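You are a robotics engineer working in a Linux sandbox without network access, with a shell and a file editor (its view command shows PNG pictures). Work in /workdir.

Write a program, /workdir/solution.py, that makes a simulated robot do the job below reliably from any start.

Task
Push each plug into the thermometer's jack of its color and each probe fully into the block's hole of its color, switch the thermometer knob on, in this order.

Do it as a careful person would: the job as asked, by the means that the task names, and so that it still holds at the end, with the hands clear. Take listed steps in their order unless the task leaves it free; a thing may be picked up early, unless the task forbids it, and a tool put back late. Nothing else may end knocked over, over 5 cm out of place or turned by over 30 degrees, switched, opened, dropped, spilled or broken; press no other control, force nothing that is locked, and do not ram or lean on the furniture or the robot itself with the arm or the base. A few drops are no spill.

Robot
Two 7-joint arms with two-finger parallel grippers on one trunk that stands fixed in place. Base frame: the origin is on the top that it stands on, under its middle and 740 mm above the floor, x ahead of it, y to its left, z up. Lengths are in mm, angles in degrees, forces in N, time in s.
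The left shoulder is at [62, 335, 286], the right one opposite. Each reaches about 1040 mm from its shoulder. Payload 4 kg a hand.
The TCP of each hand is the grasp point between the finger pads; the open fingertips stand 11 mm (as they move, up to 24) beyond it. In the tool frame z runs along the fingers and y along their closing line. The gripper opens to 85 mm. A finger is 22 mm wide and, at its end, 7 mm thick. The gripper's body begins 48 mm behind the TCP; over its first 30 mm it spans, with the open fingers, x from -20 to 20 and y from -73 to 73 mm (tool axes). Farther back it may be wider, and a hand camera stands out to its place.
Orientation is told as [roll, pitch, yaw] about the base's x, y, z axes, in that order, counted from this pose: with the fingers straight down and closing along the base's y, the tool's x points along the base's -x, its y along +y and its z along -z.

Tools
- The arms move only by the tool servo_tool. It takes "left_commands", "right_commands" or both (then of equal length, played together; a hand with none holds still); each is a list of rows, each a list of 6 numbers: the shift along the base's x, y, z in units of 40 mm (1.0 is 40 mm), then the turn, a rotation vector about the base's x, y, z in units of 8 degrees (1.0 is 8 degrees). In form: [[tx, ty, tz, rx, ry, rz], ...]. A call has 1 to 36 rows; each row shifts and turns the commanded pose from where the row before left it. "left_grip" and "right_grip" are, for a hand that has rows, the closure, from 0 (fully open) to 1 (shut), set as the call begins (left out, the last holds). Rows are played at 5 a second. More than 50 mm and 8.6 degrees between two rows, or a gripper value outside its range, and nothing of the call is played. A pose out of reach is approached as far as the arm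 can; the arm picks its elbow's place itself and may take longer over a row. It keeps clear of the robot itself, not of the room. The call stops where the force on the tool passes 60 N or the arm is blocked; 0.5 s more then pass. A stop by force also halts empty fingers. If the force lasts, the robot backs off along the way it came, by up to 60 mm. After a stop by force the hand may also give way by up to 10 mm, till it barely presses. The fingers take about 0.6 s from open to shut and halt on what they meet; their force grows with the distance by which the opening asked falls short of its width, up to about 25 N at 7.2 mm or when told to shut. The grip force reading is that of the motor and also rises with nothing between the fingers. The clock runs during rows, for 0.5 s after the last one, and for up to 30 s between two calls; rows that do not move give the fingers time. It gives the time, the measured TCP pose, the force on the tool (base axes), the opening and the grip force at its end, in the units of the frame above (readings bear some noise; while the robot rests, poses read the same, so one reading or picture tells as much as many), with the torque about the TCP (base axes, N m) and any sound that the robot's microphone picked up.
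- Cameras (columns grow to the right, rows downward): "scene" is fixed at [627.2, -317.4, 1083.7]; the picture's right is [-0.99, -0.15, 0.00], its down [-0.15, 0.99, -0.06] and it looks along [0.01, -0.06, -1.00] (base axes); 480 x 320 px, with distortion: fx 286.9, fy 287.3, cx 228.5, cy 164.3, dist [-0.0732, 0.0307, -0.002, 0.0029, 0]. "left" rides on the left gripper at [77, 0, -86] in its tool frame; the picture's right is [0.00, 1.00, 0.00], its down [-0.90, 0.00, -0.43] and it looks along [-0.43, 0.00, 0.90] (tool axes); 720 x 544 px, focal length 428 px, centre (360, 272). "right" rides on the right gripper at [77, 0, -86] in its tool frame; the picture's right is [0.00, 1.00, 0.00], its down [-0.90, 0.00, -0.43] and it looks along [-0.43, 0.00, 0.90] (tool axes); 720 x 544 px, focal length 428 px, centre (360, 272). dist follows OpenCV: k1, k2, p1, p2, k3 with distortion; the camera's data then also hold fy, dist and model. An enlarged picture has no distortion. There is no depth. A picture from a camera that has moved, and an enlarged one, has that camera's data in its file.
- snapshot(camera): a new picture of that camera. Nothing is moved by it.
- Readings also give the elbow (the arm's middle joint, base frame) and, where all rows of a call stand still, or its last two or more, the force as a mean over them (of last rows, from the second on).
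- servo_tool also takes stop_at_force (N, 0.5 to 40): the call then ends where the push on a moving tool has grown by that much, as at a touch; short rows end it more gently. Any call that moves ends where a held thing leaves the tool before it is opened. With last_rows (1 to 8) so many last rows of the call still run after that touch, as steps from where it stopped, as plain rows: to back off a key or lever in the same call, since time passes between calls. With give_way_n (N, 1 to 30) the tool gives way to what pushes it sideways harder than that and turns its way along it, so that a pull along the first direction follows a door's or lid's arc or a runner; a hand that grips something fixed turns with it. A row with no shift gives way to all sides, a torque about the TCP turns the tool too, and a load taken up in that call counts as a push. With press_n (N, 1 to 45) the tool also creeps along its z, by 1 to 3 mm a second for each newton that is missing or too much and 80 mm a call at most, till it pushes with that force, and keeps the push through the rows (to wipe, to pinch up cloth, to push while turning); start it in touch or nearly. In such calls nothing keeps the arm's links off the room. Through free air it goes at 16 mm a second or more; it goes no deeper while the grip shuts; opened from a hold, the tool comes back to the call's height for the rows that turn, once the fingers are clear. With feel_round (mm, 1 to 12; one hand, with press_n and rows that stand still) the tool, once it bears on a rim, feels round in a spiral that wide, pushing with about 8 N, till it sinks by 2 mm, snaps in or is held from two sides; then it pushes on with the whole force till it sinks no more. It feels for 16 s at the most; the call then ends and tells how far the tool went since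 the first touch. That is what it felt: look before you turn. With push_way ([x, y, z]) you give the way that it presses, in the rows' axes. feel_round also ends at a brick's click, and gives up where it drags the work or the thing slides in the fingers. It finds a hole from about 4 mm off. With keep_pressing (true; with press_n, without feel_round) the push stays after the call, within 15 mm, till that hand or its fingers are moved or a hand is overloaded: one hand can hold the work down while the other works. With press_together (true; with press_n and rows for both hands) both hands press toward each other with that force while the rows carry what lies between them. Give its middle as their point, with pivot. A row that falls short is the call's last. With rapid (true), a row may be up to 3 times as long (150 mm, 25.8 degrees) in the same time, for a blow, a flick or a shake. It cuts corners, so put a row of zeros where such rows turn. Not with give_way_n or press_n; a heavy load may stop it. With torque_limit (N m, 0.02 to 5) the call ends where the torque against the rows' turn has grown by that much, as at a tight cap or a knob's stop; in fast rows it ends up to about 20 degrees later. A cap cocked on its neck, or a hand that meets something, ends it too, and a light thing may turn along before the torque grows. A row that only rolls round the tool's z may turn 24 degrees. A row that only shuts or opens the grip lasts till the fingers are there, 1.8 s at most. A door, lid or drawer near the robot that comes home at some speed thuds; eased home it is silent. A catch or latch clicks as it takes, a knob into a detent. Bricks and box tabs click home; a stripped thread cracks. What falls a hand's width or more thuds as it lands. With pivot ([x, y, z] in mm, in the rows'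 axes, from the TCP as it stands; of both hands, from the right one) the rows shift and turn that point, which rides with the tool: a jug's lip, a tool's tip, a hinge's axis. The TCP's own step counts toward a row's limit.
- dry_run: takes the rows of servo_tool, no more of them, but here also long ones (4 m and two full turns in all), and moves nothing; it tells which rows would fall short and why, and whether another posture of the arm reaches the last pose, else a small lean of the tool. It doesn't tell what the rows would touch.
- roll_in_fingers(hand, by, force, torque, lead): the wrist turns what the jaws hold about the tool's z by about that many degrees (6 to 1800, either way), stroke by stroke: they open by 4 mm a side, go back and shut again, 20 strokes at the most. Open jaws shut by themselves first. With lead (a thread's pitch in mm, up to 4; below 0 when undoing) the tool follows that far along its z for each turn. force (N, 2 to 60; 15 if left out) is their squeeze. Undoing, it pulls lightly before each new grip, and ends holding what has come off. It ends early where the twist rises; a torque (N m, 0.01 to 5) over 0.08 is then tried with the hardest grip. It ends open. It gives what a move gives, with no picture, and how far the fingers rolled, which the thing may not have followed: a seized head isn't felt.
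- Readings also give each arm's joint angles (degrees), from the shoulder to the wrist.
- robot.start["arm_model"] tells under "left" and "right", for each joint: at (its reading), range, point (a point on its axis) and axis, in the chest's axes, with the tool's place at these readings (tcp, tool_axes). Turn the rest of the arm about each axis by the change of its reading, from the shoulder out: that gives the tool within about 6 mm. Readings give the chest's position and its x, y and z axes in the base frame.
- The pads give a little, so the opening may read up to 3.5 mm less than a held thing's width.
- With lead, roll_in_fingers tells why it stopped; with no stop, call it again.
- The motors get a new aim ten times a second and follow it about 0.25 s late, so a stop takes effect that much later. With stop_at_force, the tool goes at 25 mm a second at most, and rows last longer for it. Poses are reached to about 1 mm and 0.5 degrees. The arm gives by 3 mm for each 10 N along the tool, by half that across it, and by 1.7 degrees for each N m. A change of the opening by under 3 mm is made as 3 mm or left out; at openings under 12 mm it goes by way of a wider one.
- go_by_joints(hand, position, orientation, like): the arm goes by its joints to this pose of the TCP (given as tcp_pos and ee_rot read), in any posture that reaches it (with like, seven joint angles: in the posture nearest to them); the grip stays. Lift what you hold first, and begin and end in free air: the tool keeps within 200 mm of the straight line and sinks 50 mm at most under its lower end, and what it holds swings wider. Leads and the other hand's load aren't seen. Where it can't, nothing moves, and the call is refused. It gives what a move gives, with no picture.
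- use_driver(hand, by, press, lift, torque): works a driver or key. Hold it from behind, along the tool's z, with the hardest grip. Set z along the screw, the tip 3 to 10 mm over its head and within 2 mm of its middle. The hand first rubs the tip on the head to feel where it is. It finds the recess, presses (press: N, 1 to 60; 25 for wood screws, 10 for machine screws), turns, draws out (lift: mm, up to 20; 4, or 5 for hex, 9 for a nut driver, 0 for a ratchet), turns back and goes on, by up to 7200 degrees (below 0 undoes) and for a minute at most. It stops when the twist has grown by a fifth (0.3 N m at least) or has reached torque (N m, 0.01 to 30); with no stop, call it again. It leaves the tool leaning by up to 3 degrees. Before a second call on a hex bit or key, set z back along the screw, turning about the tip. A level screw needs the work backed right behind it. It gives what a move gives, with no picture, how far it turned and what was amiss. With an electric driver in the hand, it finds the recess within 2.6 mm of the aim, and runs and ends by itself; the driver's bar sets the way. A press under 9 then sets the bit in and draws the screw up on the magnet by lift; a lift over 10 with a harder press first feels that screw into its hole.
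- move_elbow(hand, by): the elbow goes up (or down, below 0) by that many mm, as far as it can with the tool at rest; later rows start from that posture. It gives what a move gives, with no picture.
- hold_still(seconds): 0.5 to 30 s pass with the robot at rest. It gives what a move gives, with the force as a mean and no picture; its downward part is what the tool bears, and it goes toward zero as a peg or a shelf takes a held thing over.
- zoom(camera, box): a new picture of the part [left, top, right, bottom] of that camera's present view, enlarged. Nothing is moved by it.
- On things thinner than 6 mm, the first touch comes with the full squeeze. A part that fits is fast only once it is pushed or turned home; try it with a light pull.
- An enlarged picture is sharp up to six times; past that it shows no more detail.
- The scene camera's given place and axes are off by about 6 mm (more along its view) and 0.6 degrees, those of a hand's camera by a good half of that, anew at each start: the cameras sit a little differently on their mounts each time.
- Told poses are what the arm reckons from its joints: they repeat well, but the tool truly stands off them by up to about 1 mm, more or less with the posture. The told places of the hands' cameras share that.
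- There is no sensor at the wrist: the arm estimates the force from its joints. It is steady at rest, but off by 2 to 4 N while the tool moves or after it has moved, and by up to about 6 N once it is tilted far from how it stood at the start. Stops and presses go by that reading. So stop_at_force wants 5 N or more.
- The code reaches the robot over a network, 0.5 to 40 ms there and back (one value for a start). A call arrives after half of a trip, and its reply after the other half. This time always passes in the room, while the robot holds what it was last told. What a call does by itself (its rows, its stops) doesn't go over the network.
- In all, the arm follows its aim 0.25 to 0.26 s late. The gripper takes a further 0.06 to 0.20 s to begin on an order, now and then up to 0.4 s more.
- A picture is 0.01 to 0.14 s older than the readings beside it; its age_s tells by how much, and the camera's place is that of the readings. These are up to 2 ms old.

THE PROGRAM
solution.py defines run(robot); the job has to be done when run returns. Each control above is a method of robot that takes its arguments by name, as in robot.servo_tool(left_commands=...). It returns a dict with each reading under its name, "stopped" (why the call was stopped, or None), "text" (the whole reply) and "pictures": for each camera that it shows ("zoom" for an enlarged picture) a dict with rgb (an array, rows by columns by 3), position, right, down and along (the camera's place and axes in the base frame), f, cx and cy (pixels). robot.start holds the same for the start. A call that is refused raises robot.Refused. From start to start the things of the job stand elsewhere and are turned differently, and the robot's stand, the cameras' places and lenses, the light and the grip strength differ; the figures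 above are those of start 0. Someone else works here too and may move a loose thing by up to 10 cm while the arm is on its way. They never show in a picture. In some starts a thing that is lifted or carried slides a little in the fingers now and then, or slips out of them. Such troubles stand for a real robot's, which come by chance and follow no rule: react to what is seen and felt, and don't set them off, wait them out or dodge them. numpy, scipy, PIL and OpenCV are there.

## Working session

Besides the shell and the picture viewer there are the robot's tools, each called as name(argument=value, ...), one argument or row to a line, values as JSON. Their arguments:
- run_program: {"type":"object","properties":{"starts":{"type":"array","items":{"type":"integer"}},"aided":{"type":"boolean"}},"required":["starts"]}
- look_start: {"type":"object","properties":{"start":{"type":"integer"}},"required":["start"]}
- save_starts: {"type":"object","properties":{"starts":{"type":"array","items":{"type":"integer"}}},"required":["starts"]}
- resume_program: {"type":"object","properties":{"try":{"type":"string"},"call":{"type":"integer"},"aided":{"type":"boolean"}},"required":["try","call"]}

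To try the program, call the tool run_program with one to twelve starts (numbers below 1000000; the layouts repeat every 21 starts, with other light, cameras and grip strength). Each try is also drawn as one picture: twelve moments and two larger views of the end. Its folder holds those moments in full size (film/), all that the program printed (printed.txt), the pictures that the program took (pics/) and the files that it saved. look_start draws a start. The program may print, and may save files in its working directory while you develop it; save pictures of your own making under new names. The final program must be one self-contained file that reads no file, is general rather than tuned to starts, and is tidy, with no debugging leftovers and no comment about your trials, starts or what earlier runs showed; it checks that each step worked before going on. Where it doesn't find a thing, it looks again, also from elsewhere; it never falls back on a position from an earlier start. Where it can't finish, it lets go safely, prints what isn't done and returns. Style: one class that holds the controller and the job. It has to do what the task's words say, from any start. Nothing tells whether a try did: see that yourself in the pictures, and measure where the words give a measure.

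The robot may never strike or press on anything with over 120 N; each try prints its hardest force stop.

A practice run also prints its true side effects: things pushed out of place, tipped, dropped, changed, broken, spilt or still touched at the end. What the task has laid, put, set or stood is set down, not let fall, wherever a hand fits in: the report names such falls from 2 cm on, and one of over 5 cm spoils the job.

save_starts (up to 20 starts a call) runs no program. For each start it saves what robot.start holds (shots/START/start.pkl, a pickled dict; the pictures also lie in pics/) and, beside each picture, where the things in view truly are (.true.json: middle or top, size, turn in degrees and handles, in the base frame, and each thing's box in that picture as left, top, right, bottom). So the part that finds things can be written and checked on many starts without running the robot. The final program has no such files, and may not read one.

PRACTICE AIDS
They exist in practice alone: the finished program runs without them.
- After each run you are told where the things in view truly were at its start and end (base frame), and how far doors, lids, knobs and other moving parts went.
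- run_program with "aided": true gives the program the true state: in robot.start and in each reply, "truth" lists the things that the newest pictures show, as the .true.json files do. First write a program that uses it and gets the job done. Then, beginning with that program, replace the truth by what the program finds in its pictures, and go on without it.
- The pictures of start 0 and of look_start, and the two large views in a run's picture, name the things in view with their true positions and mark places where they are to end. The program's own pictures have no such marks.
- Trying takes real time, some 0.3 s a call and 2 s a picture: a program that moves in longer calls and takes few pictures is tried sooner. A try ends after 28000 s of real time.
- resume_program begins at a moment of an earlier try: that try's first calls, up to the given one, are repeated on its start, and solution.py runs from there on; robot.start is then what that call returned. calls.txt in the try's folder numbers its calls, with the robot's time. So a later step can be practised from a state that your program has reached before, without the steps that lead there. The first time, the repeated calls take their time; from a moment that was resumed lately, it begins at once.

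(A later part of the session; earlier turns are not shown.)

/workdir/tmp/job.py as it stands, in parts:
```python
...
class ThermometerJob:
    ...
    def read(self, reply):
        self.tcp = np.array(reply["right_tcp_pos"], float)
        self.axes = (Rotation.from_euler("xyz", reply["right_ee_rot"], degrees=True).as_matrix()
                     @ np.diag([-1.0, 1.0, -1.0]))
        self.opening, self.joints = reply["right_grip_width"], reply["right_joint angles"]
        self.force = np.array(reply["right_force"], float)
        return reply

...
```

```bash
cd /workdir && cat src/b_geom.py; sed -n 1,416p src/c_see.py
```

```text
    # ------------------------------------------------------------------ geometry

    @staticmethod
    def unit(vector):
        return vector / np.linalg.norm(vector, axis=-1, keepdims=True)

    @staticmethod
    def heading(angle):
        angle = np.radians(angle)
        return np.stack([np.cos(angle), np.sin(angle), np.zeros_like(angle)], -1)

    @staticmethod
    def bearing(vector):
        return float(np.degrees(np.arctan2(vector[1], vector[0])))

    @staticmethod
    def wrap(angle):
        return (angle + 180) % 360 - 180

    @staticmethod
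    def turn(axis, angle):
        return Rotation.from_rotvec(np.radians(angle) * np.asarray(axis, float)).as_matrix()

    @staticmethod
    def angle_between(a, b):
        return float(np.degrees(np.arctan2(np.linalg.norm(np.cross(a, b)), a @ b)))

    @staticmethod
    def leaning(axis, side, lean):
        """Tool axes for a hand on `side` of a rod, leaning toward `axis`, its camera's side."""
        cos, sin = np.cos(np.radians(lean)), np.sin(np.radians(lean))
        x, z = axis * cos - side * sin, -side * cos - axis * sin
        return np.stack([x, np.cross(z, x), z], 1)

    def on_rack(self, rack, along, behind=0.0):
        """A point of a rack's top, measured from the middle of its row of sockets."""
        return rack.centre + along * self.heading(rack.yaw) + behind * self.heading(rack.yaw + 90)

    def socket(self, rack, colour):
        return self.on_rack(rack, (rack.order.index(colour) - 2) * self.SOCKET_STEP)

    # ------------------------------------------------------------------ pictures

    def view_of(self, picture):
        """A picture with its camera, a soft mask for each colour and the fingers' shadow."""
        rgb = cv2.GaussianBlur(picture["rgb"].astype(np.float32), (0, 0), 0.7) + 6
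        red, blue = np.log(rgb[..., 0] / rgb[..., 1]), np.log(rgb[..., 2] / rgb[..., 1])
        wood = np.clip((0.35 * red - 0.6 * blue) / 0.4825, 0, 1)
        vivid = np.hypot(red - 0.35 * wood, blue + 0.6 * wood)
        hue = np.degrees(np.arctan2(blue + 0.3, red - 0.2))
        masks = {name: np.clip((vivid / level - 0.3) / 0.7, 0, 1)
                 * (np.abs(self.wrap(hue - middle)) < width)
                 for name, (middle, width, level) in self.COLOURS.items()}
        rows, columns = np.indices(red.shape) + 0.5
        rays = self.unit(np.dstack([columns - picture["cx"], rows - picture["cy"],
                                    np.full(red.shape, picture["f"])]))
        told = np.stack([picture[name] for name in ("right", "down", "along")], 1)
        view = Record(rgb=np.sqrt(rgb), shade=np.log(rgb.mean(2)), masks=masks, rays=rays,
                      f=picture["f"], middle=np.array([picture["cx"], picture["cy"]]) - 0.5,
                      told_origin=np.array(picture["position"]), told_axes=told,
                      tool=(self.tcp, self.axes))
        view.origin, view.axes = self.mounted(view, self.mount)
        in_tool = rays @ (self.axes.T @ view.axes).T
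        origin = (view.origin - self.tcp) @ self.axes
        hidden = np.zeros(red.shape, bool)
        for face in (12.0, 4.0, -4.0, -12.0):
            reach = (face - origin[0]) / np.minimum(in_tool[..., 0], -1e-3)
            y, z = (origin[k] + reach * in_tool[..., k] for k in (1, 2))
            beside, behind = np.abs(y) - self.opening / 2, self.finger_reach(self.opening) - z
            hidden |= (behind > -1) & (beside > -0.7) & ((beside < 17) | (behind > 32 + face))
        view.open = (~hidden).astype(np.float32)
        return view

    @staticmethod
    def finger_reach(opening):
        """How far the fingertips stand beyond the TCP."""
        return float(np.interp(opening, [12, 34, 60, 85], [24, 23.3, 19, 11]))

    @staticmethod
    def mounted(view, mount):
        """The camera's place and axes, corrected for how it sits on its mount."""
        return (view.told_origin + view.told_axes @ mount[:3],
                view.told_axes @ Rotation.from_rotvec(mount[3:], degrees=True).as_matrix())

    @staticmethod
    def project(view, points):
        local = (points - view.origin) @ view.axes
        return view.f * local[..., :2] / np.maximum(local[..., 2:], 1.0) + view.middle

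    def sample(self, view, image, points):
        """The image's values at a two-dimensional array of points in the room."""
        pixels = np.clip(self.project(view, points), -9, 9999).astype(np.float32)
        return cv2.remap(image, pixels[..., 0], pixels[..., 1], cv2.INTER_LINEAR)

    def plane_grid(self, centre, half, step=1.0, yaw=0.0):
        """A level square of points; columns run along `yaw` and rows to its left."""
        span = np.arange(-half, half + step / 2, step)
        return (centre + span[None, :, None] * self.heading(yaw)
                + span[:, None, None] * self.heading(yaw + 90))

    @staticmethod
    def on_level(origin, rays, height):
        return origin + rays * ((height - origin[2]) / np.minimum(rays[..., 2:], -1e-3))

    # ------------------------------------------------------------------ thermometer and block

    def find_rack(self, view, kind, near, half, known=None):
        """Finds a row of five coloured discs at the height of this rack, or returns None."""
        size, step = self.RACKS[kind], 2.0
        grid = self.plane_grid(np.array([near[0], near[1], size.top]), half + 100, step)
        radius = np.hypot(*np.mgrid[-10:11, -10:11]) * step
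        inside, ring = (radius > 5) & (radius < 13), (radius > 15.5) & (radius < 20)
        kernel = (inside / inside.sum() - ring / ring.sum()).astype(np.float32)
        discs = {name: cv2.filter2D(self.sample(view, mask * view.open, grid), -1, kernel)
                 for name, mask in view.masks.items()}
        slots = [discs[name] for name in known.order] if known else [np.max(list(discs.values()), 0)] * 5
        facing = self.bearing(near - self.shoulder) - 90
        best, count = (0.0,), len(grid) - 100
        for yaw in known.yaw + np.arange(-30, 31, 1.5) if known else facing + np.arange(-90, 90, 1.5):
            shifts = np.round(50 + np.outer(np.arange(-2, 3), self.heading(yaw)[:2])
                              * self.SOCKET_STEP / step).astype(int)
            total = sum(disc[y:y + count, x:x + count] for disc, (x, y) in zip(slots, shifts))
            y, x = np.unravel_index(total.argmax(), total.shape)
            if total[y, x] > best[0]:
                best = total[y, x], yaw, grid[y + 50, x + 50], shifts + (x, y)
        if best[0] < (1.9 if known else 3.5):
            return None
        order = known.order if known else [max(discs, key=lambda name: discs[name][y, x])
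                                           for x, y in best[3]]
        if len(set(order)) < 5:
            return None
        return Record(kind=kind, centre=best[2], yaw=float(best[1]), order=order, **vars(size))

    def disc_middles(self, view, rack):
        """Rays (camera axes) to the middles of the discs whose rims show, and their places."""
        spokes = self.heading(np.arange(0, 360, 7.5))
        radii = self.DISC_RADIUS + np.arange(-4.875, 4, 0.25)
        rays, places = [], []
        for slot, colour in enumerate(rack.order):
            centre = self.socket(rack, colour)
            clear = view.open - sum(mask for name, mask in view.masks.items() if name != colour)
            for _ in range(3):
                points = centre + spokes[:, None] * radii[None, :, None]
                profile = self.sample(view, view.masks[colour], points)
                level = profile[:, :4].mean(1)
                good = ((level > 0.6) & (profile[:, -4:].mean(1) < 0.15)
                        & (self.sample(view, clear, points).min(1) > 0.6))
                if good.sum() < 12:
                    break
                edge = 0.25 * np.minimum(profile[good] / level[good, None], 1).sum(1) - 4.5
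                fit = least_squares(lambda x: np.append(spokes[good, :2] @ x[:2] + x[2] - edge, x[2] / 2),
                                    np.zeros(3), loss="cauchy", f_scale=0.3)
                centre = centre + [*fit.x[:2], 0]
            if good.sum() >= 24 and np.sum(np.abs(fit.fun) < 0.5) >= 22:
                rays.append((centre - view.origin) @ view.axes)
                places.append((slot - 2) * self.SOCKET_STEP)
        return np.reshape(rays, (-1, 3)), np.array(places)

    def disc_errors(self, view, mount, discs, top, pose):
        origin, axes = self.mounted(view, mount)
        points = self.on_level(origin, discs[0] @ axes.T, top)
        return (points[:, :2] - pose[:2] - np.outer(discs[1], self.heading(pose[2])[:2])).ravel()

    def refine_rack(self, view, rack):
        """The rack fitted to the rims of its discs, or None where too few of them show."""
        discs = self.disc_middles(view, rack)
        if len(discs[1]) < 2:
            return None
        fit = least_squares(lambda pose: self.disc_errors(view, self.mount, discs, rack.top, pose),
                            [*rack.centre[:2], rack.yaw], loss="soft_l1", f_scale=0.4)
        misses = np.sort(np.linalg.norm(fit.fun.reshape(-1, 2), axis=1))
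        if misses[-2 if len(misses) > 3 else -1] > 0.7 + 0.008 * np.ptp(discs[1]):
            return None
        return Record(**{**vars(rack), "centre": np.array([*fit.x[:2], rack.top]), "yaw": fit.x[2]})

    def calibrate(self, sightings):
        """Fits the camera's mount to (view, rack) pairs seen from several sides."""
        kinds = list(self.RACKS)
        discs = [self.disc_middles(view, rack) for view, rack in sightings]
        racks = {rack.kind: rack for _, rack in sightings}

        def errors(x):
            poses = dict(zip(kinds, x[6:].reshape(2, 3)))
            return np.concatenate([self.disc_errors(view, x[:6], seen, rack.top, poses[rack.kind])
                                   for (view, rack), seen in zip(sightings, discs)]
                                  + [x[:3] / 3.0, x[3:6] / 0.25])

        start = np.concatenate([self.mount] + [[*racks[kind].centre[:2], racks[kind].yaw]
                                               for kind in kinds])
        fit = least_squares(errors, start)
        return fit.x[:6], float(np.sqrt(np.mean(fit.fun[:-6] ** 2)))

    def find_table(self, view, rack):
        """The table's front edge: the longest step from dark to bright before the thermometer."""
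        best = (0.0,)
        for yaw in rack.yaw + np.arange(-25, 25.1, 0.5):
            grid = self.plane_grid(rack.centre * (1, 1, 0), 330, 3.0, yaw)[:72]
            seen = self.sample(view, view.open, grid) > 0.99
            strip = self.sample(view, view.shade, grid)
            steps = (np.clip(strip[2:] - strip[:-2], -0.5, 0.5) * (seen[2:] & seen[:-2])).sum(1)
            if steps.max() > best[0]:
                best = steps.max(), yaw, grid[steps.argmax() + 1, 110]
        if best[0] < 12:
            return None
        return Record(yaw=best[1], front=best[2], along=self.heading(best[1]),
                      inward=self.heading(best[1] + 90))

    # ------------------------------------------------------------------ plugs and probes

    def outside(self, origin, rays, part, pin=False):
        """How far each ray passes outside a part's coloured outline, or that of its pin."""
        size = self.PARTS[part.kind]
        offset, cos = origin - part.centre, rays @ part.axis
        sin = np.sqrt(np.maximum(1 - cos ** 2, 1e-6))
        across = np.abs(rays @ np.cross(part.axis, offset)) / sin
        along = (offset @ part.axis - cos * (rays @ offset)) / sin
        end, wide = size.half, 0.65 * size.radius
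        pieces = [(self.POINT - end - size.pin, -end, 2.0), (1.2 - end - size.pin, -end, 0.5)] if pin else [
            (-end, end, size.radius), (end, end + 3, wide), (end + 3, end + 6, wide / 2 + 1.2),
            (end + 6, end + 10, 2.5), (end + 10, end + 14, 1.6)]
        return np.min([np.maximum(across - radius,
                                  np.abs(along - (low + high) / 2 * sin) - (high - low) / 2 * sin
                                  - np.abs(cos) * np.sqrt(np.maximum(radius ** 2 - across ** 2, 0)))
                       for low, high, radius in pieces], 0)

    def patch(self, view, part, margin):
        """The pixels round a part that nothing hides: their rays and colour values."""
        distance = np.linalg.norm(part.centre - view.origin)
        x, y = self.project(view, part.centre).astype(int)
        half, stride = int((40 + margin) * 1.5 * view.f / distance), max(1, int(0.6 * view.f / distance))
        window = np.s_[max(y - half, 0):max(y + half, 0):stride, max(x - half, 0):max(x + half, 0):stride]
        rays = view.rays[window].reshape(-1, 3) @ view.axes.T
        others = sum(mask[window] for name, mask in view.masks.items() if name != part.colour)
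        keep = ((view.open[window] - others).ravel() > 0.6) & (self.outside(view.origin, rays, part) < margin)
        for rack in self.racks.values():
            keep &= np.linalg.norm(self.on_level(view.origin, rays, rack.top) - self.socket(rack, part.colour),
                                   axis=1) > self.DISC_RADIUS + 1
        return Record(origin=view.origin, rays=rays[keep], pixel=distance / view.f, stride=stride,
                      values=view.masks[part.colour][window].ravel()[keep])

    def fit_outline(self, views, shape, spread):
        """Fits shape(x), a part, to its colour in the views; x stays within about `spread` of 0.

        The part comes back with its misfit (0 is perfect), the share of it that was in view and
        the share of it in which its colour was missing.
        """
        x = np.zeros(len(spread))
        for blur in (1.5, 0.0):
            patches = [self.patch(view, shape(x), 3 + 3 * blur) for view in views]

            def cover(patch, part):
                gap = self.outside(patch.origin, patch.rays, part) + self.THINNING.get(part.colour, 0) * patch.pixel
                return 0.5 - 0.5 * np.tanh(gap / (2 * max(blur, 0.55 * patch.pixel)))

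            def errors(x):
                part = shape(x)
                return np.concatenate([(cover(p, part) - p.values) * p.pixel * p.stride for p in patches]
                                      + [0.5 * x / spread])

            x = least_squares(errors, x, max_nfev=20, xtol=1e-3, ftol=1e-4, method="lm").x
        part = shape(x)
        patches = [self.patch(view, part, 5) for view in views]
        models = [cover(patch, part) for patch in patches]
        part.misfit = max(float(np.sum((model - patch.values) ** 2) + 1) / (model.sum() + 1)
                          for model, patch in zip(models, patches))
        part.missing = max(float(model @ (1 - patch.values) + 1) / (model.sum() + 1)
                           for model, patch in zip(models, patches))
        half = self.PARTS[part.kind].half
        line = part.centre + np.linspace(-half - 3, half + 14, 12)[None, :, None] * part.axis
        part.seen = min(float(self.sample(view, view.open, line).mean()) for view in views)
        return part

    def fit_lying(self, views, part, free):
        """Refines a part's pose; its height and slope are `free` only with two views or more."""
        yaw, slope = self.bearing(part.axis), np.degrees(np.arcsin(part.axis[2]))

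        def shape(x):
            rise = np.radians(slope + x[4])
            return Record(colour=part.colour, kind=part.kind, centre=part.centre + x[:3],
                          axis=self.heading(yaw + x[3]) * np.cos(rise) + UP * np.sin(rise))

        spread = np.array([20, 20, 10, 40, 20] if free else [20, 20, 0.05, 40, 0.1])
        return self.fit_outline(views, shape, spread)

    def fit_anyhow(self, views, part):
        """A part fitted to several views: lying as given, or else raised and sloping."""
        flat, guesses = self.fit_lying(views, part, False), [part]
        if flat.misfit > 0.3:
            ray = (views[0].origin - part.centre) / (views[0].origin - part.centre)[2]
            guesses += [Record(colour=part.colour, kind=part.kind, centre=part.centre + rise * ray,
                               axis=self.unit(self.heading(self.bearing(part.axis)) + slope * UP))
                        for rise, slope in product((-15, 0, 15, 30, 50, 70, 90), (-0.6, 0, 0.6))]
        size = self.PARTS[part.kind]
        raised = [fit for fit in (self.fit_lying(views, guess, True) for guess in guesses)
                  if fit.centre[2] > size.radius + size.half * abs(fit.axis[2]) - 2 and fit.misfit < flat.misfit - 0.04]
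        return min([flat] + raised, key=lambda fit: fit.misfit)

    def within(self, rack, points, margin=0.0):
        """Whether points lie over a rack."""
        offset = points - rack.centre
        behind = offset @ self.heading(rack.yaw + 90)
        return ((np.abs(offset @ self.heading(rack.yaw)) < self.RACK_HALF + margin)
                & (behind > -rack.front - margin) & (behind < rack.back + margin))

    def seated_part(self, colour, kind):
        centre = self.socket(self.racks[kind], colour) + self.PARTS[kind].half * UP
        return Record(colour=colour, kind=kind, centre=centre, axis=UP)

    def find_parts(self, view, colour, limit=0.25):
        """The plugs and probes of a colour that lie loose in the view and fit within a limit,
        best fit first."""
        rays = view.rays @ view.axes.T
        mask = (view.masks[colour] * view.open > 0.45) & (rays[..., 2] < -0.25)
        for kind, rack in self.racks.items():
            on_top = self.on_level(view.origin, rays[mask], rack.top)
            loose = np.linalg.norm(on_top - self.socket(rack, colour), axis=1) > self.DISC_RADIUS + 2
            if (colour, kind) in self.seated:
                loose &= self.outside(view.origin, rays[mask], self.seated_part(colour, kind)) > 2.5
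            mask[mask] = loose
        mask = cv2.morphologyEx(mask.astype(np.uint8), cv2.MORPH_CLOSE, np.ones((3, 3), np.uint8))
        pixel = (view.origin[2] - 6) / np.maximum(-rays[..., 2], 0.25) / view.f
        width = cv2.distanceTransform(mask, cv2.DIST_L2, 5) * pixel
        count, labels = cv2.connectedComponents((width > 3.9).astype(np.uint8))
        found = []
        for label in range(1, count):
            blob = rays[labels == label]
            floor = 0.0
            for rack in self.racks.values():
                if self.within(rack, self.on_level(view.origin, blob.mean(0), rack.top + 6)):
                    floor = rack.top
            points = self.on_level(view.origin, blob, floor + 6.5)
            centre = points.mean(0)
            inward = (centre - self.table.front) @ self.table.inward
            if (len(points) < 8 or width[labels == label].max() > 11
                    or not -15 < inward < self.TABLE_DEPTH + 15 or np.ptp(points, axis=0).max() > 80):
                continue
            axis = np.linalg.eigh(np.cov(points.T))[1][:, 2]
            guesses = [Record(colour=colour, kind=kind, axis=self.heading(self.bearing(axis) + flip),
                              centre=np.array([*centre[:2], floor + size.radius]))
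                       for (kind, size), flip in product(self.PARTS.items(), (0, 180))
                       if (colour, kind) not in self.seated]
            fits = [self.fit_lying([view], guess, False) for guess in guesses]
            found += sorted((fit for fit in fits if fit.seen > 0.95), key=lambda fit: fit.misfit)[:1]
        return sorted((part for part in found if part.misfit < limit), key=lambda part: part.misfit)

    def fit_held(self, first, second, hole):
        """The held part, in the room, fitted to two views with different things behind it.

        Its body is the colour that both views share, and what changes between them lies behind
        it. Its rear face is brighter than its side. A needle shows against the disc round `hole`.
        """
        part, axes = self.in_room(self.held, second.tool), second.tool[1]
        size, origin = self.PARTS[part.kind], second.origin
        ways = np.stack([part.axis, axes[:, 1], np.cross(part.axis, axes[:, 1])])
        scale = np.linalg.norm(part.centre - origin) / second.f
        body = np.minimum(1.5 * np.minimum(first.masks[part.colour], second.masks[part.colour]), 1)
        change = np.linalg.norm(2 * np.log(first.rgb / second.rgb), axis=2)
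        # Between the pads the body mirrors the fingers, so colour that is missing counts little
        # unless something behind it shows there. The cord does not count at all.
        behind = 0.2 + 0.8 * np.clip((change - 0.5) / 0.4, 0, 1)
        thick = cv2.morphologyEx(body, cv2.MORPH_OPEN, cv2.getStructuringElement(cv2.MORPH_ELLIPSE, (21, 21)))
        thick[int(self.project(second, part.centre + size.half * part.axis)[1]):] = 1
        window = np.s_[190:450:2, 310:410]
        free = ((second.open > 0) & (body < thick + 0.3))[window]
        rays, body, behind = second.rays[window][free] @ second.axes.T, body[window][free], behind[window][free]
        disc = self.plane_grid(hole, 12.5, 0.5)
        radius = np.linalg.norm(disc - hole, axis=2)
        others = sum(mask for name, mask in second.masks.items() if name != part.colour)
        shown = ((radius > 3.8) & (radius < 12.5) & (self.sample(second, second.open - others, disc) > 0.7)
                 & (part.kind == "probe"))
        disc_rays = self.unit(disc - origin)[shown]
        bare = 1 - self.sample(second, second.masks[part.colour], disc)[shown]
        arc = np.radians(np.arange(-50, 51, 10))[:, None]
        shades = {soft: cv2.GaussianBlur(first.shade + second.shade, (0, 0), 1.5 * soft) / 2 for soft in (1.5, 0.5)}

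        def shape(x):
            axis = self.unit(self.turn(axes[:, 1], x[3]) @ part.axis + np.radians(x[4]) * axes[:, 1])
            return Record(colour=part.colour, kind=part.kind, axis=axis,
                          centre=part.centre + x[:3] @ ways + size.half / 2 * (part.axis - axis))

        def errors(x, soft, keep):
            trial = shape(x)
            miss = 0.5 - 0.5 * np.tanh(self.outside(origin, rays[keep], trial) / soft) - body[keep]
            miss *= np.where(miss > 0, behind[keep], 1.0)
            needle = 0.5 - 0.5 * np.tanh(self.outside(origin, disc_rays, trial, True) / soft) - bare
            spokes = np.cos(arc) * np.cross(axes[:, 1], trial.axis) + np.sin(arc) * axes[:, 1]
            rim = trial.centre + (size.half - 0.7) * trial.axis + np.stack(
                [(size.radius + step) * spokes for step in (-0.5 - soft / 2, 0.5 + soft / 2)])
            face, side = self.sample(second, shades[soft], rim)
            return np.concatenate([1.4 * scale * miss, 0.5 * needle, 2 * np.exp(2 * np.minimum(side - face, 0)),
                                   np.arcsinh(x / (2.5, 2.0, 1.0, 5.0, 0.7))])

        fits = []
        for slide, pitch in product((0, -8, 8), (0, -6, 6, -15, 15, -28, 28)):
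            x = np.array([slide, 0, 0, pitch, 0], float)
            for soft, margin in ((1.5, 9), (0.5, 3)):
                keep = self.outside(origin, rays, shape(x)) < margin
                x = least_squares(lambda y: errors(x + y - 1, soft, keep), np.ones(5), method="lm", diff_step=0.1,
                                  max_nfev=70, xtol=1e-3, ftol=1e-3).x + x - 1
            fits.append((np.sum(errors(x, 0.5, np.s_[:]) ** 2), *x))
        misfit, *x = min(fits)
        return Record(**vars(shape(np.array(x))), misfit=misfit)

    def find_hole(self, view, colour, near, reach):
        """The middle of a socket's dark hole in its bright rim, or None where it does not show."""
        step = 0.2
        grid = self.plane_grid(near, reach + 6, step)
        radius = np.hypot(*np.mgrid[-30:31, -30:31]) * step

        def mean(image, zone):
            return cv2.filter2D(self.sample(view, image, grid), -1, (zone / zone.sum()).astype(np.float32))[30:-30, 30:-30]

        contrast = mean(view.shade, (radius > 2.3) & (radius < 2.9)) - mean(view.shade, radius < 1.8)
        disc = mean(view.masks[colour], radius > 4) * mean(1 - view.masks[colour], radius < 2.8)
        y, x = np.unravel_index((contrast + disc).argmax(), disc.shape)
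        return grid[y + 30, x + 30] if contrast[y, x] > 0.3 and disc[y, x] > 0.3 else None

    def find_point(self, view, part):
        """How far a needle's point, seen against its disc, is off its expected place; None if unseen."""
        sight = self.unit(self.tip(part) - view.origin)
        onward = self.unit(sight * (sight @ part.axis) - part.axis)
        ways = np.stack([onward, np.cross(sight, onward)])
        arc = np.radians(np.arange(-90, 91, 10))
        spokes = np.c_[np.cos(arc), np.sin(arc)] @ ways
        steps = np.mgrid[-8:8.1:0.2, -2.4:2.5:0.2].reshape(2, -1).T @ ways
        centres = (self.tip(part) + self.POINT * part.axis + steps)[:, None]
        scores = np.mean([(self.sample(view, view.masks[part.colour], centres + (2 + gap) * spokes)
                           - self.sample(view, view.masks[part.colour], centres + (2 - gap) * spokes)).mean(1)
                          for gap in (0.3, 0.7)], 0)
        step = steps[scores.argmax()]
        return step - sight * step[2] / sight[2] if scores.max() > 0.5 else None

    def standing_out(self, view, colour, kind):
        """About how far a part stands out of its socket, by its rear end; None if it is not there."""
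        size = self.PARTS[kind]
        steps = np.mgrid[-1.4:1.5:0.7, -1.4:1.5:0.7, -2:size.pin + 1:0.5].reshape(3, -1).T
        end = self.socket(self.racks[kind], colour) + (size.height - 0.7) * UP
        across = self.unit(np.cross(UP, view.origin - end))
        arc = np.radians(np.r_[-145:146:10])
        spokes = np.outer(np.cos(arc), np.cross(across, UP)) + np.outer(np.sin(arc), across)
        inner = np.vstack([end + (size.radius - 0.9) * spokes] + [
            end + rise * UP + side * width * across for side in (-1, 1) for rise, width in ((7, 2.2), (9, 1.8))])
        outer = inner + 1.6 * np.vstack([spokes, -across, -across, across, across])
        inner, outer = inner + steps[:, None], outer + steps[:, None]
        edge = np.linalg.norm(self.sample(view, view.rgb, inner) - self.sample(view, view.rgb, outer), axis=2)
        inside, around = (self.sample(view, view.masks[colour], points) for points in (inner, outer))
        scores = (inside * (np.minimum(edge / 5, 1) + 1 - around)).mean(1) / 2 - 0.003 * np.sum(steps[:, :2] ** 2, 1)
        return float(steps[scores.argmax(), 2]) if scores.max() > 0.28 else None

    def cord_near(self, view, colour, hole, radius):
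        """The colour of another lead's cord that shows within a radius of a hole; None if none."""
        grid = self.plane_grid(hole + 1.5 * UP, radius + 0.5, 0.5)
        near = grid[np.linalg.norm(grid - hole, axis=2) < radius][None]
        count, other = max((np.sum(self.sample(view, mask * view.open, near) > 0.7), name)
                           for name, mask in view.masks.items() if name != colour)
        return other if count > 30 else None
```

```bash
cd /workdir && cat tmp/ev2.py; for r in 032_start0 032_start1 032_start3 032_start4 032_start6 032_start7; do echo == $r; python3 tmp/ev2.py $r | cut -c1-200 | grep -i probe; done
```

```text
# ev2.py run...: terse per-step events
import sys,re
for run in sys.argv[1:]:
  L=open(f'runs/{run}/log.txt').read().split('\n'); n=0; o=[run]
  for l in L:
    m=re.match(r' +#(\d+)',l)
    if m: n=int(m[1])
    l=re.sub(r' +',' ',l)
    if 'heard' in l: o.append(l.split('heard: ')[1])
    if m:=re.match(r'> (install|park) \(\((\w+),(\w+)',l): o.append('\n%d %s %s%s'%(n,m[2],m[3],' park' if m[1]=='park' else ''))
    if m:=re.match(r'> let_go \(<\w+ \w+ c=\[ ?(\d+)\S* +(\d+).*hd=(\S+)',l): o.append('%d lay(%s,%s,%s)'%(n,*m.groups()))
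    if m:=re.match(r'> (examine|brush|draw_out|seat|tow|switch)',l): o.append('%d %s'%(n,m[1]))
    if m:=re.match(r'< standing_out (\S+)',l): o.append('out=%s'%m[1].replace('.00','').replace('.50','.5'))
    if m:=re.match(r'< push_on_end (\S+)',l): o.append('felt=%s'%m[1][:-1])
    if m:=re.match(r'< find_point (.*)',l): o.append('pt=%s'%(','.join(m[1].strip('[]').split()[:2])))
    if l.startswith('< enter False') or l.startswith('!!'): o.append('%d %s'%(n,l))
    if m:=re.match(r'> (turn_part|free_cord) \(\((\w+),\w+\),?(.*)\)',l): o.append('%d %s(%s,%s)'%(n,m[1][:4],m[2],m[3]))
    if 'feel_ro' in l: o.append('feel')
  print(' '.join(o))
== 032_start0
166 yellow probe park 184 lay(815,63,161) 
248 red probe park 265 lay(858,77,151) 
329 green probe 343 seat pt=0.,-1.5 snap out=-0.5 felt=0.5 
375 purple probe 391 seat pt=0.,-1.2 snap out=-1.5 felt=-0.0 
424 blue probe 427 turn(purple,80) 438 !! turn_part the hand does not get where it is sent 
438 blue probe 441 turn(purple,80) 452 !! turn_part the hand does not get where it is sent 
452 red probe 468 seat pt=-0.4,0.1 snap out=-2 felt=-0.2 
502 yellow probe 505 turn(green,80) 516 turn(green,80) 527 turn(green,80) 548 seat 558 brush 570 brush pt=1.,2. snap out=2 felt=2.6 out=3 felt=-0.0 
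619 blue probe 622 turn(purple,80) 633 !! turn_part the hand does not get where it is sent 
633 blue probe 636 turn(purple,80) 647 !! turn_part the hand does not get where it is sent 
647 blue probe 650 turn(purple,80) 661 !! turn_part the hand does not get where it is sent 
661 blue probe 664 turn(purple,80) 675 !! turn_part the hand does not get where it is sent
== 032_start1
164 yellow probe park 181 lay(820,50,162) 
246 red probe park 263 lay(864,65,152) 
350 green probe 367 seat pt=-1.1,-2.5 snap out=0.5 felt=0.3 
396 purple probe 412 seat pt=0.1,-0.8 snap out=0.5 felt=0.0 
442 blue probe 445 turn(purple,80) 470 seat pt=-0.8,-1.2 snap out=-0.5 felt=0.2 
498 red probe 515 seat pt=-0.,0. snap out=0.5 felt=0.4 
546 yellow probe 549 turn(red,-80) 576 seat pt=-0.1,-0.2 snap out=-1.5 felt=0.1 611 switch
== 032_start3
170 yellow probe park 187 lay(914,46,151) 
249 red probe park 269 lay(782,35,161) 
348 green probe 363 seat pt=-0.2,-0.8 snap out=-0.5 felt=0.3 
394 purple probe 410 seat pt=-0.2,-1. snap out=0.5 felt=0.5 
441 blue probe 444 turn(purple,80) 455 !! turn_part the hand does not get where it is sent 
455 blue probe 458 turn(purple,80) 469 !! turn_part the hand does not get where it is sent 
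469 red probe 487 seat pt=-0.9,-1.2 snap out=-1 felt=-0.0 
515 yellow probe 518 turn(red,-80) 544 seat pt=-0.4,-0.5 out=4.5 out=2 felt=2.4 out=None 585 !! push_on_end it did not stay in its socket 
585 yellow probe 588 turn(purple,80) 599 turn(purple,80) 659 !! inspect it is not to be seen 
659 blue probe 662 turn(green,-80) 673 turn(green,-80) 684 turn(green,-80) 708 seat 708 !! seat the hand does not get where it is sent 709 lay(1027,146,-135) 
712 blue probe 716 turn(green,-80) 727 turn(green,-80) 738 turn(green,-80) 762 seat 762 !! seat the hand does not get where it is sent 763 lay(1027,146,-135) 
766 yellow probe 819 !! inspect it is not to be seen 
819 yellow probe 871 !! inspect it is not to be seen 
871 blue probe 874 turn(green,-80) 885 turn(green,-80) 897 turn(green,-80) pop snap 921 seat 921 !! seat the hand does not get where it is sent 922 lay(1028,146,-135) 
925 blue probe 945 seat 945 !! seat the hand does not get where it is sent 946 lay(1028,146,-135) 
949 yellow probe 1002 !! inspect it is not to be seen 
1002 yellow probe 1054 !! inspect it is not to be seen
== 032_start4
162 yellow probe park 179 lay(825,59,165) 
242 red probe park 259 lay(770,44,160) 
321 green probe 338 seat pt=0.2,-0.4 snap out=0.5 felt=0.2 
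371 purple probe 387 seat pt=-0.2,-0.6 snap out=-1 felt=0.1 
419 blue probe 422 turn(purple,80) 433 !! turn_part the hand does not get where it is sent 
433 blue probe 436 turn(purple,80) 447 !! turn_part the hand does not get where it is sent 
447 red probe 463 seat pt=0.1,0.4 snap out=0 felt=0.5 
494 yellow probe 520 seat 530 brush pt=None pt=None pt=None 557 < enter False 557 draw_out 572 brush pt=None pt=None pt=None 600 < enter False 600 draw_out 617 brush pt=None pt=None pt=None 643 < ente
692 yellow probe 732 !! inspect it is not to be seen 
732 blue probe 748 seat pt=-0.,0. snap out=4.5 felt=2.7 out=3 felt=2.3 out=3 felt=2.2 804 free(blue,-110) 807 turn(blue,-110,45) pop snap out=-1 felt=0.0 
833 yellow probe 851 lay(929,41,156) 864 seat pt=-0.5,-0.7 snap out=-0.5 felt=0.2 898 switch
== 032_start6
171 yellow probe park 188 lay(829,60,164) 
248 red probe park 
329 green probe 345 seat pt=-0.8,-0.1 snap out=0 felt=0.0 
375 purple probe 394 lay(438,101,11) 407 seat pt=-0.3,-0.6 snap out=0.5 felt=0.2 
437 blue probe 440 turn(purple,80) 468 seat pt=0.2,-0.1 out=1.5 out=1 snap felt=0.0 
505 red probe 521 seat pt=0.1,0.4 snap out=5.5 felt=2.8 out=5 felt=3.0 out=5 felt=2.6 570 free(red,-110) 573 turn(red,-110,45) pop out=3.5 felt=Non out=8 felt=2.7 out=None snap felt=4.9 624 free(red,-
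722 yellow probe 739 seat pt=0.,-0.5 snap out=0.5 felt=0.1 772 switch
== 032_start7
162 yellow probe park 179 lay(833,40,161) 
241 red probe park 258 lay(681,62,162) 
323 green probe 339 seat pt=-0.4,-1. snap out=-1 felt=0.3 
371 purple probe 389 lay(521,84,-3) 402 seat 412 brush pt=-0.2,-0.8 snap out=-1 felt=0.3 
444 blue probe 447 turn(purple,80) 460 !! turn_part the hand does not get where it is sent 
460 blue probe 463 turn(purple,80) 474 !! turn_part the hand does not get where it is sent 
474 red probe 490 seat pt=-0.4,-0.5 snap out=0 felt=0.6 
520 yellow probe 546 seat pt=-0.6,-0.9 snap out=26.5 felt=0.7 
582 blue probe 634 !! inspect it is not to be seen 
634 blue probe 686 !! inspect it is not to be seen 
686 blue probe 738 !! inspect it is not to be seen 
738 blue probe 790 !! inspect it is not to be seen
```

```bash
cd /workdir && grep -n "install ((red,probe))" runs/032_start6/log.txt; awk '/install \(\(red,probe\)\)/{f=1} f' runs/032_start6/log.txt | grep -A14 "< enter" | head -40 | cut -c1-200; grep -l pop runs/*/log.txt; grep -h "heard.*pop" runs/*/log.txt | cut -c1-200 | head
```

```text
778:> install ((red,probe))
< enter True
    #533 t=935 servo command=14 stop_at=12 [602.8 255.2 140.3] q [-52  64 -60 128   7 -29  60] F [ 3.9 -0.1 -7.4] w 13.3 stopped in row 11 (right hand): the force on the tool changed by as much as was
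    #534 t=937 servo command=6 press_n=14.1 push_wa=[0, 0, -1] [601.6 257.1 126.8] q [-51  66 -59 128   8 -30  60] F [-0.3 -1.6  4.8] w 13.3 
    #535 t=939 servo command=6 press_n=14.1 push_wa=[0, 0, -1] [601.7 256.7 114.4] q [-51  68 -58 128   9 -32  61] F [ 0.2 -0.8  5.8] w 13.3 
    #536 t=940 servo command=6 press_n=14.1 push_wa=[0, 0, -1] [601.7 257.  113.3] q [-51  68 -58 128  10 -32  61] F [ 1.6 -2.6 13.4] w 13.3  heard: snap
    #537 t=942 servo command=6 press_n=4 push_wa=[0, 0, -1] [601.7 257.1 114.7] q [-51  68 -58 128   9 -32  61] F [ 2.7 -1.1  5.5] w 13.3 
    #538 t=944 servo command=3 grip=0.68 [601.7 257.2 114.7] q [-51  68 -58 128   9 -32  61] F [ 3.7 -1.9 -2.1] w 27.4 
    #539 t=945 servo command=1 [602.1 254.6 120. ] q [-51  66 -58 128   8 -30  60] F [ 1.6 -0.3 -1.5] w 27.4 
    #540 t=946 servo command=3 [594.9 215.5 140.9] q [-58  63 -60 133  10 -28  59] F [ 2.3 -0.1 -1.5] w 27.4 
> push_on_end ((red,probe),10)
    #541 t=948 servo command=7 [617.2 215.3 156.1] q [-73  98 -81 112  30  15  73] F [ 2.1 -1.5 -1.8] w 27.4 
    #542 snapshot right
< standing_out 5.50
    #543 t=949 servo command=1 grip=0.88 [615.7 224.6 144.9] q [-72  99 -80 111  30  14  74] F [ 4.2 -0.4 -1.1] w 9.9 
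    #544 t=950 servo command=3 [610.2 259.2 144.9] q [-67  99 -80 110  30  10  73] F [ 3.4 -1.4 -2. ] w 9.9 
--
< enter True
    #754 t=1409 servo command=14 stop_at=12 [649.3 256.  141.1] q [-57  79 -71 126  -8 -37  84] F [ 2.9 -1.1 -6.5] w 13.7 stopped in row 11 (right hand): the force on the tool changed by as much as wa
    #755 t=1411 servo command=6 press_n=14.2 push_wa=[0, 0, -1] [649.3 256.5 130.1] q [-57  80 -70 126  -6 -38  84] F [ 1.5 -2.7  5.7] w 13.7 
    #756 t=1413 servo command=6 press_n=14.2 push_wa=[0, 0, -1] [649.4 256.3 115. ] q [-56  83 -69 126  -4 -39  84] F [2.7 0.2 4.7] w 13.7 
    #757 t=1415 servo command=6 press_n=14.2 push_wa=[0, 0, -1] [649.4 255.8 111.3] q [-57  84 -68 126  -3 -40  84] F [ 2.9 -1.3 11.8] w 13.7  heard: snap
    #758 t=1416 servo command=6 press_n=14.2 push_wa=[0, 0, -1] [649.4 255.8 111.3] q [-57  84 -68 126  -3 -40  84] F [ 2.8 -1.6 13.9] w 13.7 
    #759 t=1418 servo command=6 press_n=4 push_wa=[0, 0, -1] [649.5 256.  111.5] q [-56  83 -68 126  -4 -39  84] F [3.7 0.4 5.4] w 13.7 
    #760 t=1420 servo command=3 grip=0.68 [649.5 256.  111.5] q [-56  83 -68 126  -4 -39  84] F [ 3.1 -0.5 -1.1] w 27.0 
    #761 t=1421 servo command=1 [649.1 255.  117.1] q [-56  81 -68 126  -5 -38  84] F [ 3.  -0.2  0.2] w 27.0 
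    #762 t=1422 servo command=3 [635.9 215.3 135.8] q [-62  78 -69 132  -4 -38  82] F [ 1.8 -1.  -0.8] w 27.0 
> push_on_end ((yellow,probe),10)
    #763 t=1424 servo command=7 [665.  215.2 155.5] q [-72  95 -78 105  11  18  90] F [ 3.5 -0.6 -1.1] w 27.0 
    #764 snapshot right
< standing_out 0.50
    #765 t=1426 servo command=1 grip=0.88 [662.9 224.8 140.6] q [-71  97 -78 104  12  17  92] F [ 2.7  0.3 -2.2] w 10.6 
runs/018_start4/log.txt
runs/019_start10/log.txt
runs/019_start6/log.txt
runs/019_start7/log.txt
runs/023_start7/log.txt
runs/029_start7/log.txt
runs/032_start3/log.txt
runs/032_start4/log.txt
runs/032_start6/log.txt
    #13 t=647 servo command=4 give_wa=4 [685.8 293.5 160.5] q [-50  62 -59  99 -13  11  82] F [ 0.2  1.3 -0.5] w 13.2  heard: pop
    #436 t=725 servo command=4 give_wa=4 [698.7 277.7 156.9] q [-51  64 -58  93 -14  22  90] F [-0.1 -1.8 -0.3] w 13.2  heard: pop
    #478 t=791 servo command=4 give_wa=4 [700.8 270.9 156.8] q [-52  66 -60  88  -7  31  88] F [-1.8 -0.8 -1. ] w 13.2  heard: pop
    #623 t=1012 servo command=4 give_wa=4 [705.3 258.8 159.2] q [-50  70 -61  76  -2  49  90] F [ 0.2 -1.9 -1.3] w 13.2  heard: pop
    #333 t=567 servo command=25 [752.1  54.9  99.4] q [ -9  41  11  88  -4  49 -23] F [-0.3 -0.8 -0.5] w 0.0 stopped in row 22 (right hand): the held thing left the tool; the commanded pose is now th 
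    #634 t=1103 servo command=4 give_wa=4 [688.7 269.7 150.6] q [-59  74 -71 102  28  10  54] F [-1.6 -2.1  1.7] w 13.7  heard: pop
    #576 t=971 servo command=3 give_wa=4 [690.1 270.7 157.5] q [-56  68 -69 100  30  14  46] F [-1.3 -1.5  1.8] w 13.3  heard: pop
    #12 t=931 servo command=10 [731.8 292.5 165.3] q [ -8  61 -36  40  31  86  54] F [ 2.4 -0.  -0.2] w 13.7  heard: pop
    #903 t=1623 servo command=11 [688.9 267.9 122.1] q [-17  62 -54  59  46  79  66] F [-4.8  1.8 -0.1] w 13.7 stopped in row 3 (right hand): the force on the tool passed its limit at 60 N (the readin
    #817 t=1359 servo command=36 [726.3 312.5 165.5] q [ -1  60 -17  35  15  86 112] F [ 0.6 -0.8  0.8] w 13.2  heard: pop
```

```bash
cd /workdir && cat tmp/pv.py; cat tmp/on.py; cat tmp/ov.py; ls runs/032_start1/pics | head -8; grep -n "snapshot" runs/032_start1/log.txt | tail -32 | tr '\n' ' '
```

```text
# pv.py run scale cols n1 n2 ... [crop=x0,y0,x1,y1]: montage of my pictures by my call number
import sys,glob,cv2,numpy as np,os
def pic(run,n):
    st=sorted(glob.glob(f'runs/{run}/state_*.pkl'),key=lambda s:int(s.split('_')[-1][:-4]))
    ps=sorted([p for p in glob.glob(f'runs/{run}/pics/*_right.png')+glob.glob(f'runs/{run}/pics/*_zoom.png') if not os.path.basename(p).startswith('000_')],key=lambda s:int(os.path.basename(s).split('_')[0]))
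    k=max(i for i,s in enumerate(st) if int(s.split('_')[-1][:-4])<=int(n)); return ps[k-len(st)]
if __name__=='__main__':
    a=sys.argv[1:]; crop=[x for x in a if x.startswith('crop=')]; a=[x for x in a if x not in crop]
    run,scale,cols=a[0],float(a[1]),int(a[2]); ims=[]
    if os.path.exists('tmp/a.png'): os.remove('tmp/a.png')
    for n in a[3:]:
        if ':' in n: run,n=n.split(':')
        im=cv2.imread(pic(run,n))
        if crop: x0,y0,x1,y1=map(int,crop[0][5:].split(',')); im=im[y0:y1,x0:x1]
        im=cv2.resize((255*(im/255.)**0.8).astype(np.uint8),None,fx=scale,fy=scale,interpolation=cv2.INTER_AREA if scale<1 else cv2.INTER_CUBIC)
        cv2.putText(im,f'{run[4:]}:{n}',(3,12),0,0.45,(0,255,255),1); ims.append(im)
    while len(ims)%cols: ims.append(ims[0]*0)
    cv2.imwrite('tmp/a.png',np.vstack([np.hstack(ims[i:i+cols]) for i in range(0,len(ims),cols)]))
# on.py scale cols run:n,n,n ... [box=]: rectified pictures by number
from rp import *
box=[a for a in sys.argv if a.startswith('box=')]; sys.argv=[a for a in sys.argv if a not in box]
u0,u1,w0,w1,z=map(int,box[0][4:].split(',')) if box else (-330,400,-200,230,0)
scale,cols=float(sys.argv[1]),int(sys.argv[2]); ims=[]
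for a in sys.argv[3:]:
  run,ns=a.split(':'); have=sorted(int(f.split('_')[-1][:-4]) for f in glob.glob(f'runs/{run}/state_*.pkl'))
  for n in ns.split(','):
        n=min(have,key=lambda k:abs(k-int(n)))
        j,v=at(run,n); c=j.racks['plug'].centre+z*UP
        u,w=np.meshgrid(np.arange(u0,u1,1/scale),np.arange(w1,w0,-1/scale))
        g=c+u[...,None]*U+w[...,None]*V
        im=cv2.convertScaleAbs(j.sample(v,v.raw,g)[:,:,::-1].copy(),alpha=1.35); cv2.putText(im,f'{run[9:]}:{n}',(3,12),0,0.45,(0,255,255),1); ims.append(im)
out(ims,cols)
# ov.py scale cols pattern run...: rectified first picture after each log line matching pattern ('END' = last picture)
from rp import *
box=[a for a in sys.argv if a.startswith('box=')]; sys.argv=[a for a in sys.argv if a not in box]
u0,u1,w0,w1,z=map(int,box[0][4:].split(',')) if box else (-330,300,-200,170,0)
scale,cols,pat=float(sys.argv[1]),int(sys.argv[2]),sys.argv[3]; ims=[]
for run in sys.argv[4:]:
  L=open(f'runs/{run}/log.txt').read().split('\n')
  k=max(i for i,l in enumerate(L) if 'snapshot' in l); L.insert(k,'END')
  for i,l in enumerate(L):
    if re.match(pat,l):
        n=next(int(re.match(r' +#(\d+)',k)[1]) for k in L[i:] if 'snapshot' in k)
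        j,v=at(run,n); c=j.racks['plug'].centre+z*UP
        u,w=np.meshgrid(np.arange(u0,u1,1/scale),np.arange(w1,w0,-1/scale))
        g=c+u[...,None]*U+w[...,None]*V
        im=cv2.convertScaleAbs(j.sample(v,v.raw,g)[:,:,::-1].copy(),alpha=1.35); cv2.putText(im,f'{run[9:]}:{n} '+re.sub(r'\W+',' ',l),(3,12),0,0.45,(0,255,255),1); ims.append(im)
out(ims,cols)
000_left.json
000_left.png
000_right.json
000_right.png
000_scene.json
000_scene.png
004_right.json
004_right.png
637:    #407 snapshot right 648:    #414 snapshot right 650:    #416 snapshot right 678:    #434 snapshot right 693:    #445 snapshot right 707:    #457 snapshot right 712:    #460 snapshot right 716:    #462 snapshot right 723:    #465 snapshot right 734:    #472 snapshot right 736:    #474 snapshot right 762:    #490 snapshot right 777:    #501 snapshot right 782:    #504 snapshot right 786:    #506 snapshot right 793:    #509 snapshot right 805:    #517 snapshot right 807:    #519 snapshot right 812:    #521 snapshot right 839:    #538 snapshot right 854:    #549 snapshot right 868:    #561 snapshot right 873:    #564 snapshot right 875:    #566 snapshot right 879:    #568 snapshot right 886:    #571 snapshot right 897:    #578 snapshot right 899:    #580 snapshot right 932:    #603 snapshot right 946:    #614 snapshot right 958:    #625 snapshot right 965:    #630 snapshot right 
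```

```bash
cd /workdir && export PYTHONPATH=$PYTHONPATH:tmp; python3 - <<'E'
import re,subprocess
# the look before the tip is brought over (first), the second look, and the look of push_on_end, for right-hand probes
want=[('032_start0','yellow'),('032_start3','yellow'),('032_start4','blue'),('032_start6','red'),('032_start1','red'),('032_start4','red')]
args=[]
for run,col in want:
    L=open(f'runs/{run}/log.txt').read().split('\n')
    i=next(k for k,l in enumerate(L) if l.startswith(f'> push_on_end (({col},probe)'))
    num=lambda l:int(re.match(r' +#(\d+)',l)[1])
    after=next(num(l) for l in L[i:] if 'snapshot' in l)
    s=max(k for k in range(i) if L[k].startswith('> seat'))
    snaps=[num(l) for l in L[s:i] if 'snapshot' in l]
    args+=[f'{run}:{snaps[0]}',f'{run}:{snaps[1]}',f'{run}:{after}']
print(args)
subprocess.run(['python3','tmp/pv.py','032_start0','0.62','3',*args,'crop=60,0,660,500'])
E
```

```text
['032_start0:550', '032_start0:552', '032_start0:599', '032_start3:546', '032_start3:548', '032_start3:573', '032_start4:750', '032_start4:752', '032_start4:776', '032_start6:523', '032_start6:525', '032_start6:542', '032_start1:517', '032_start1:519', '032_start1:538', '032_start4:465', '032_start4:467', '032_start4:486']
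```

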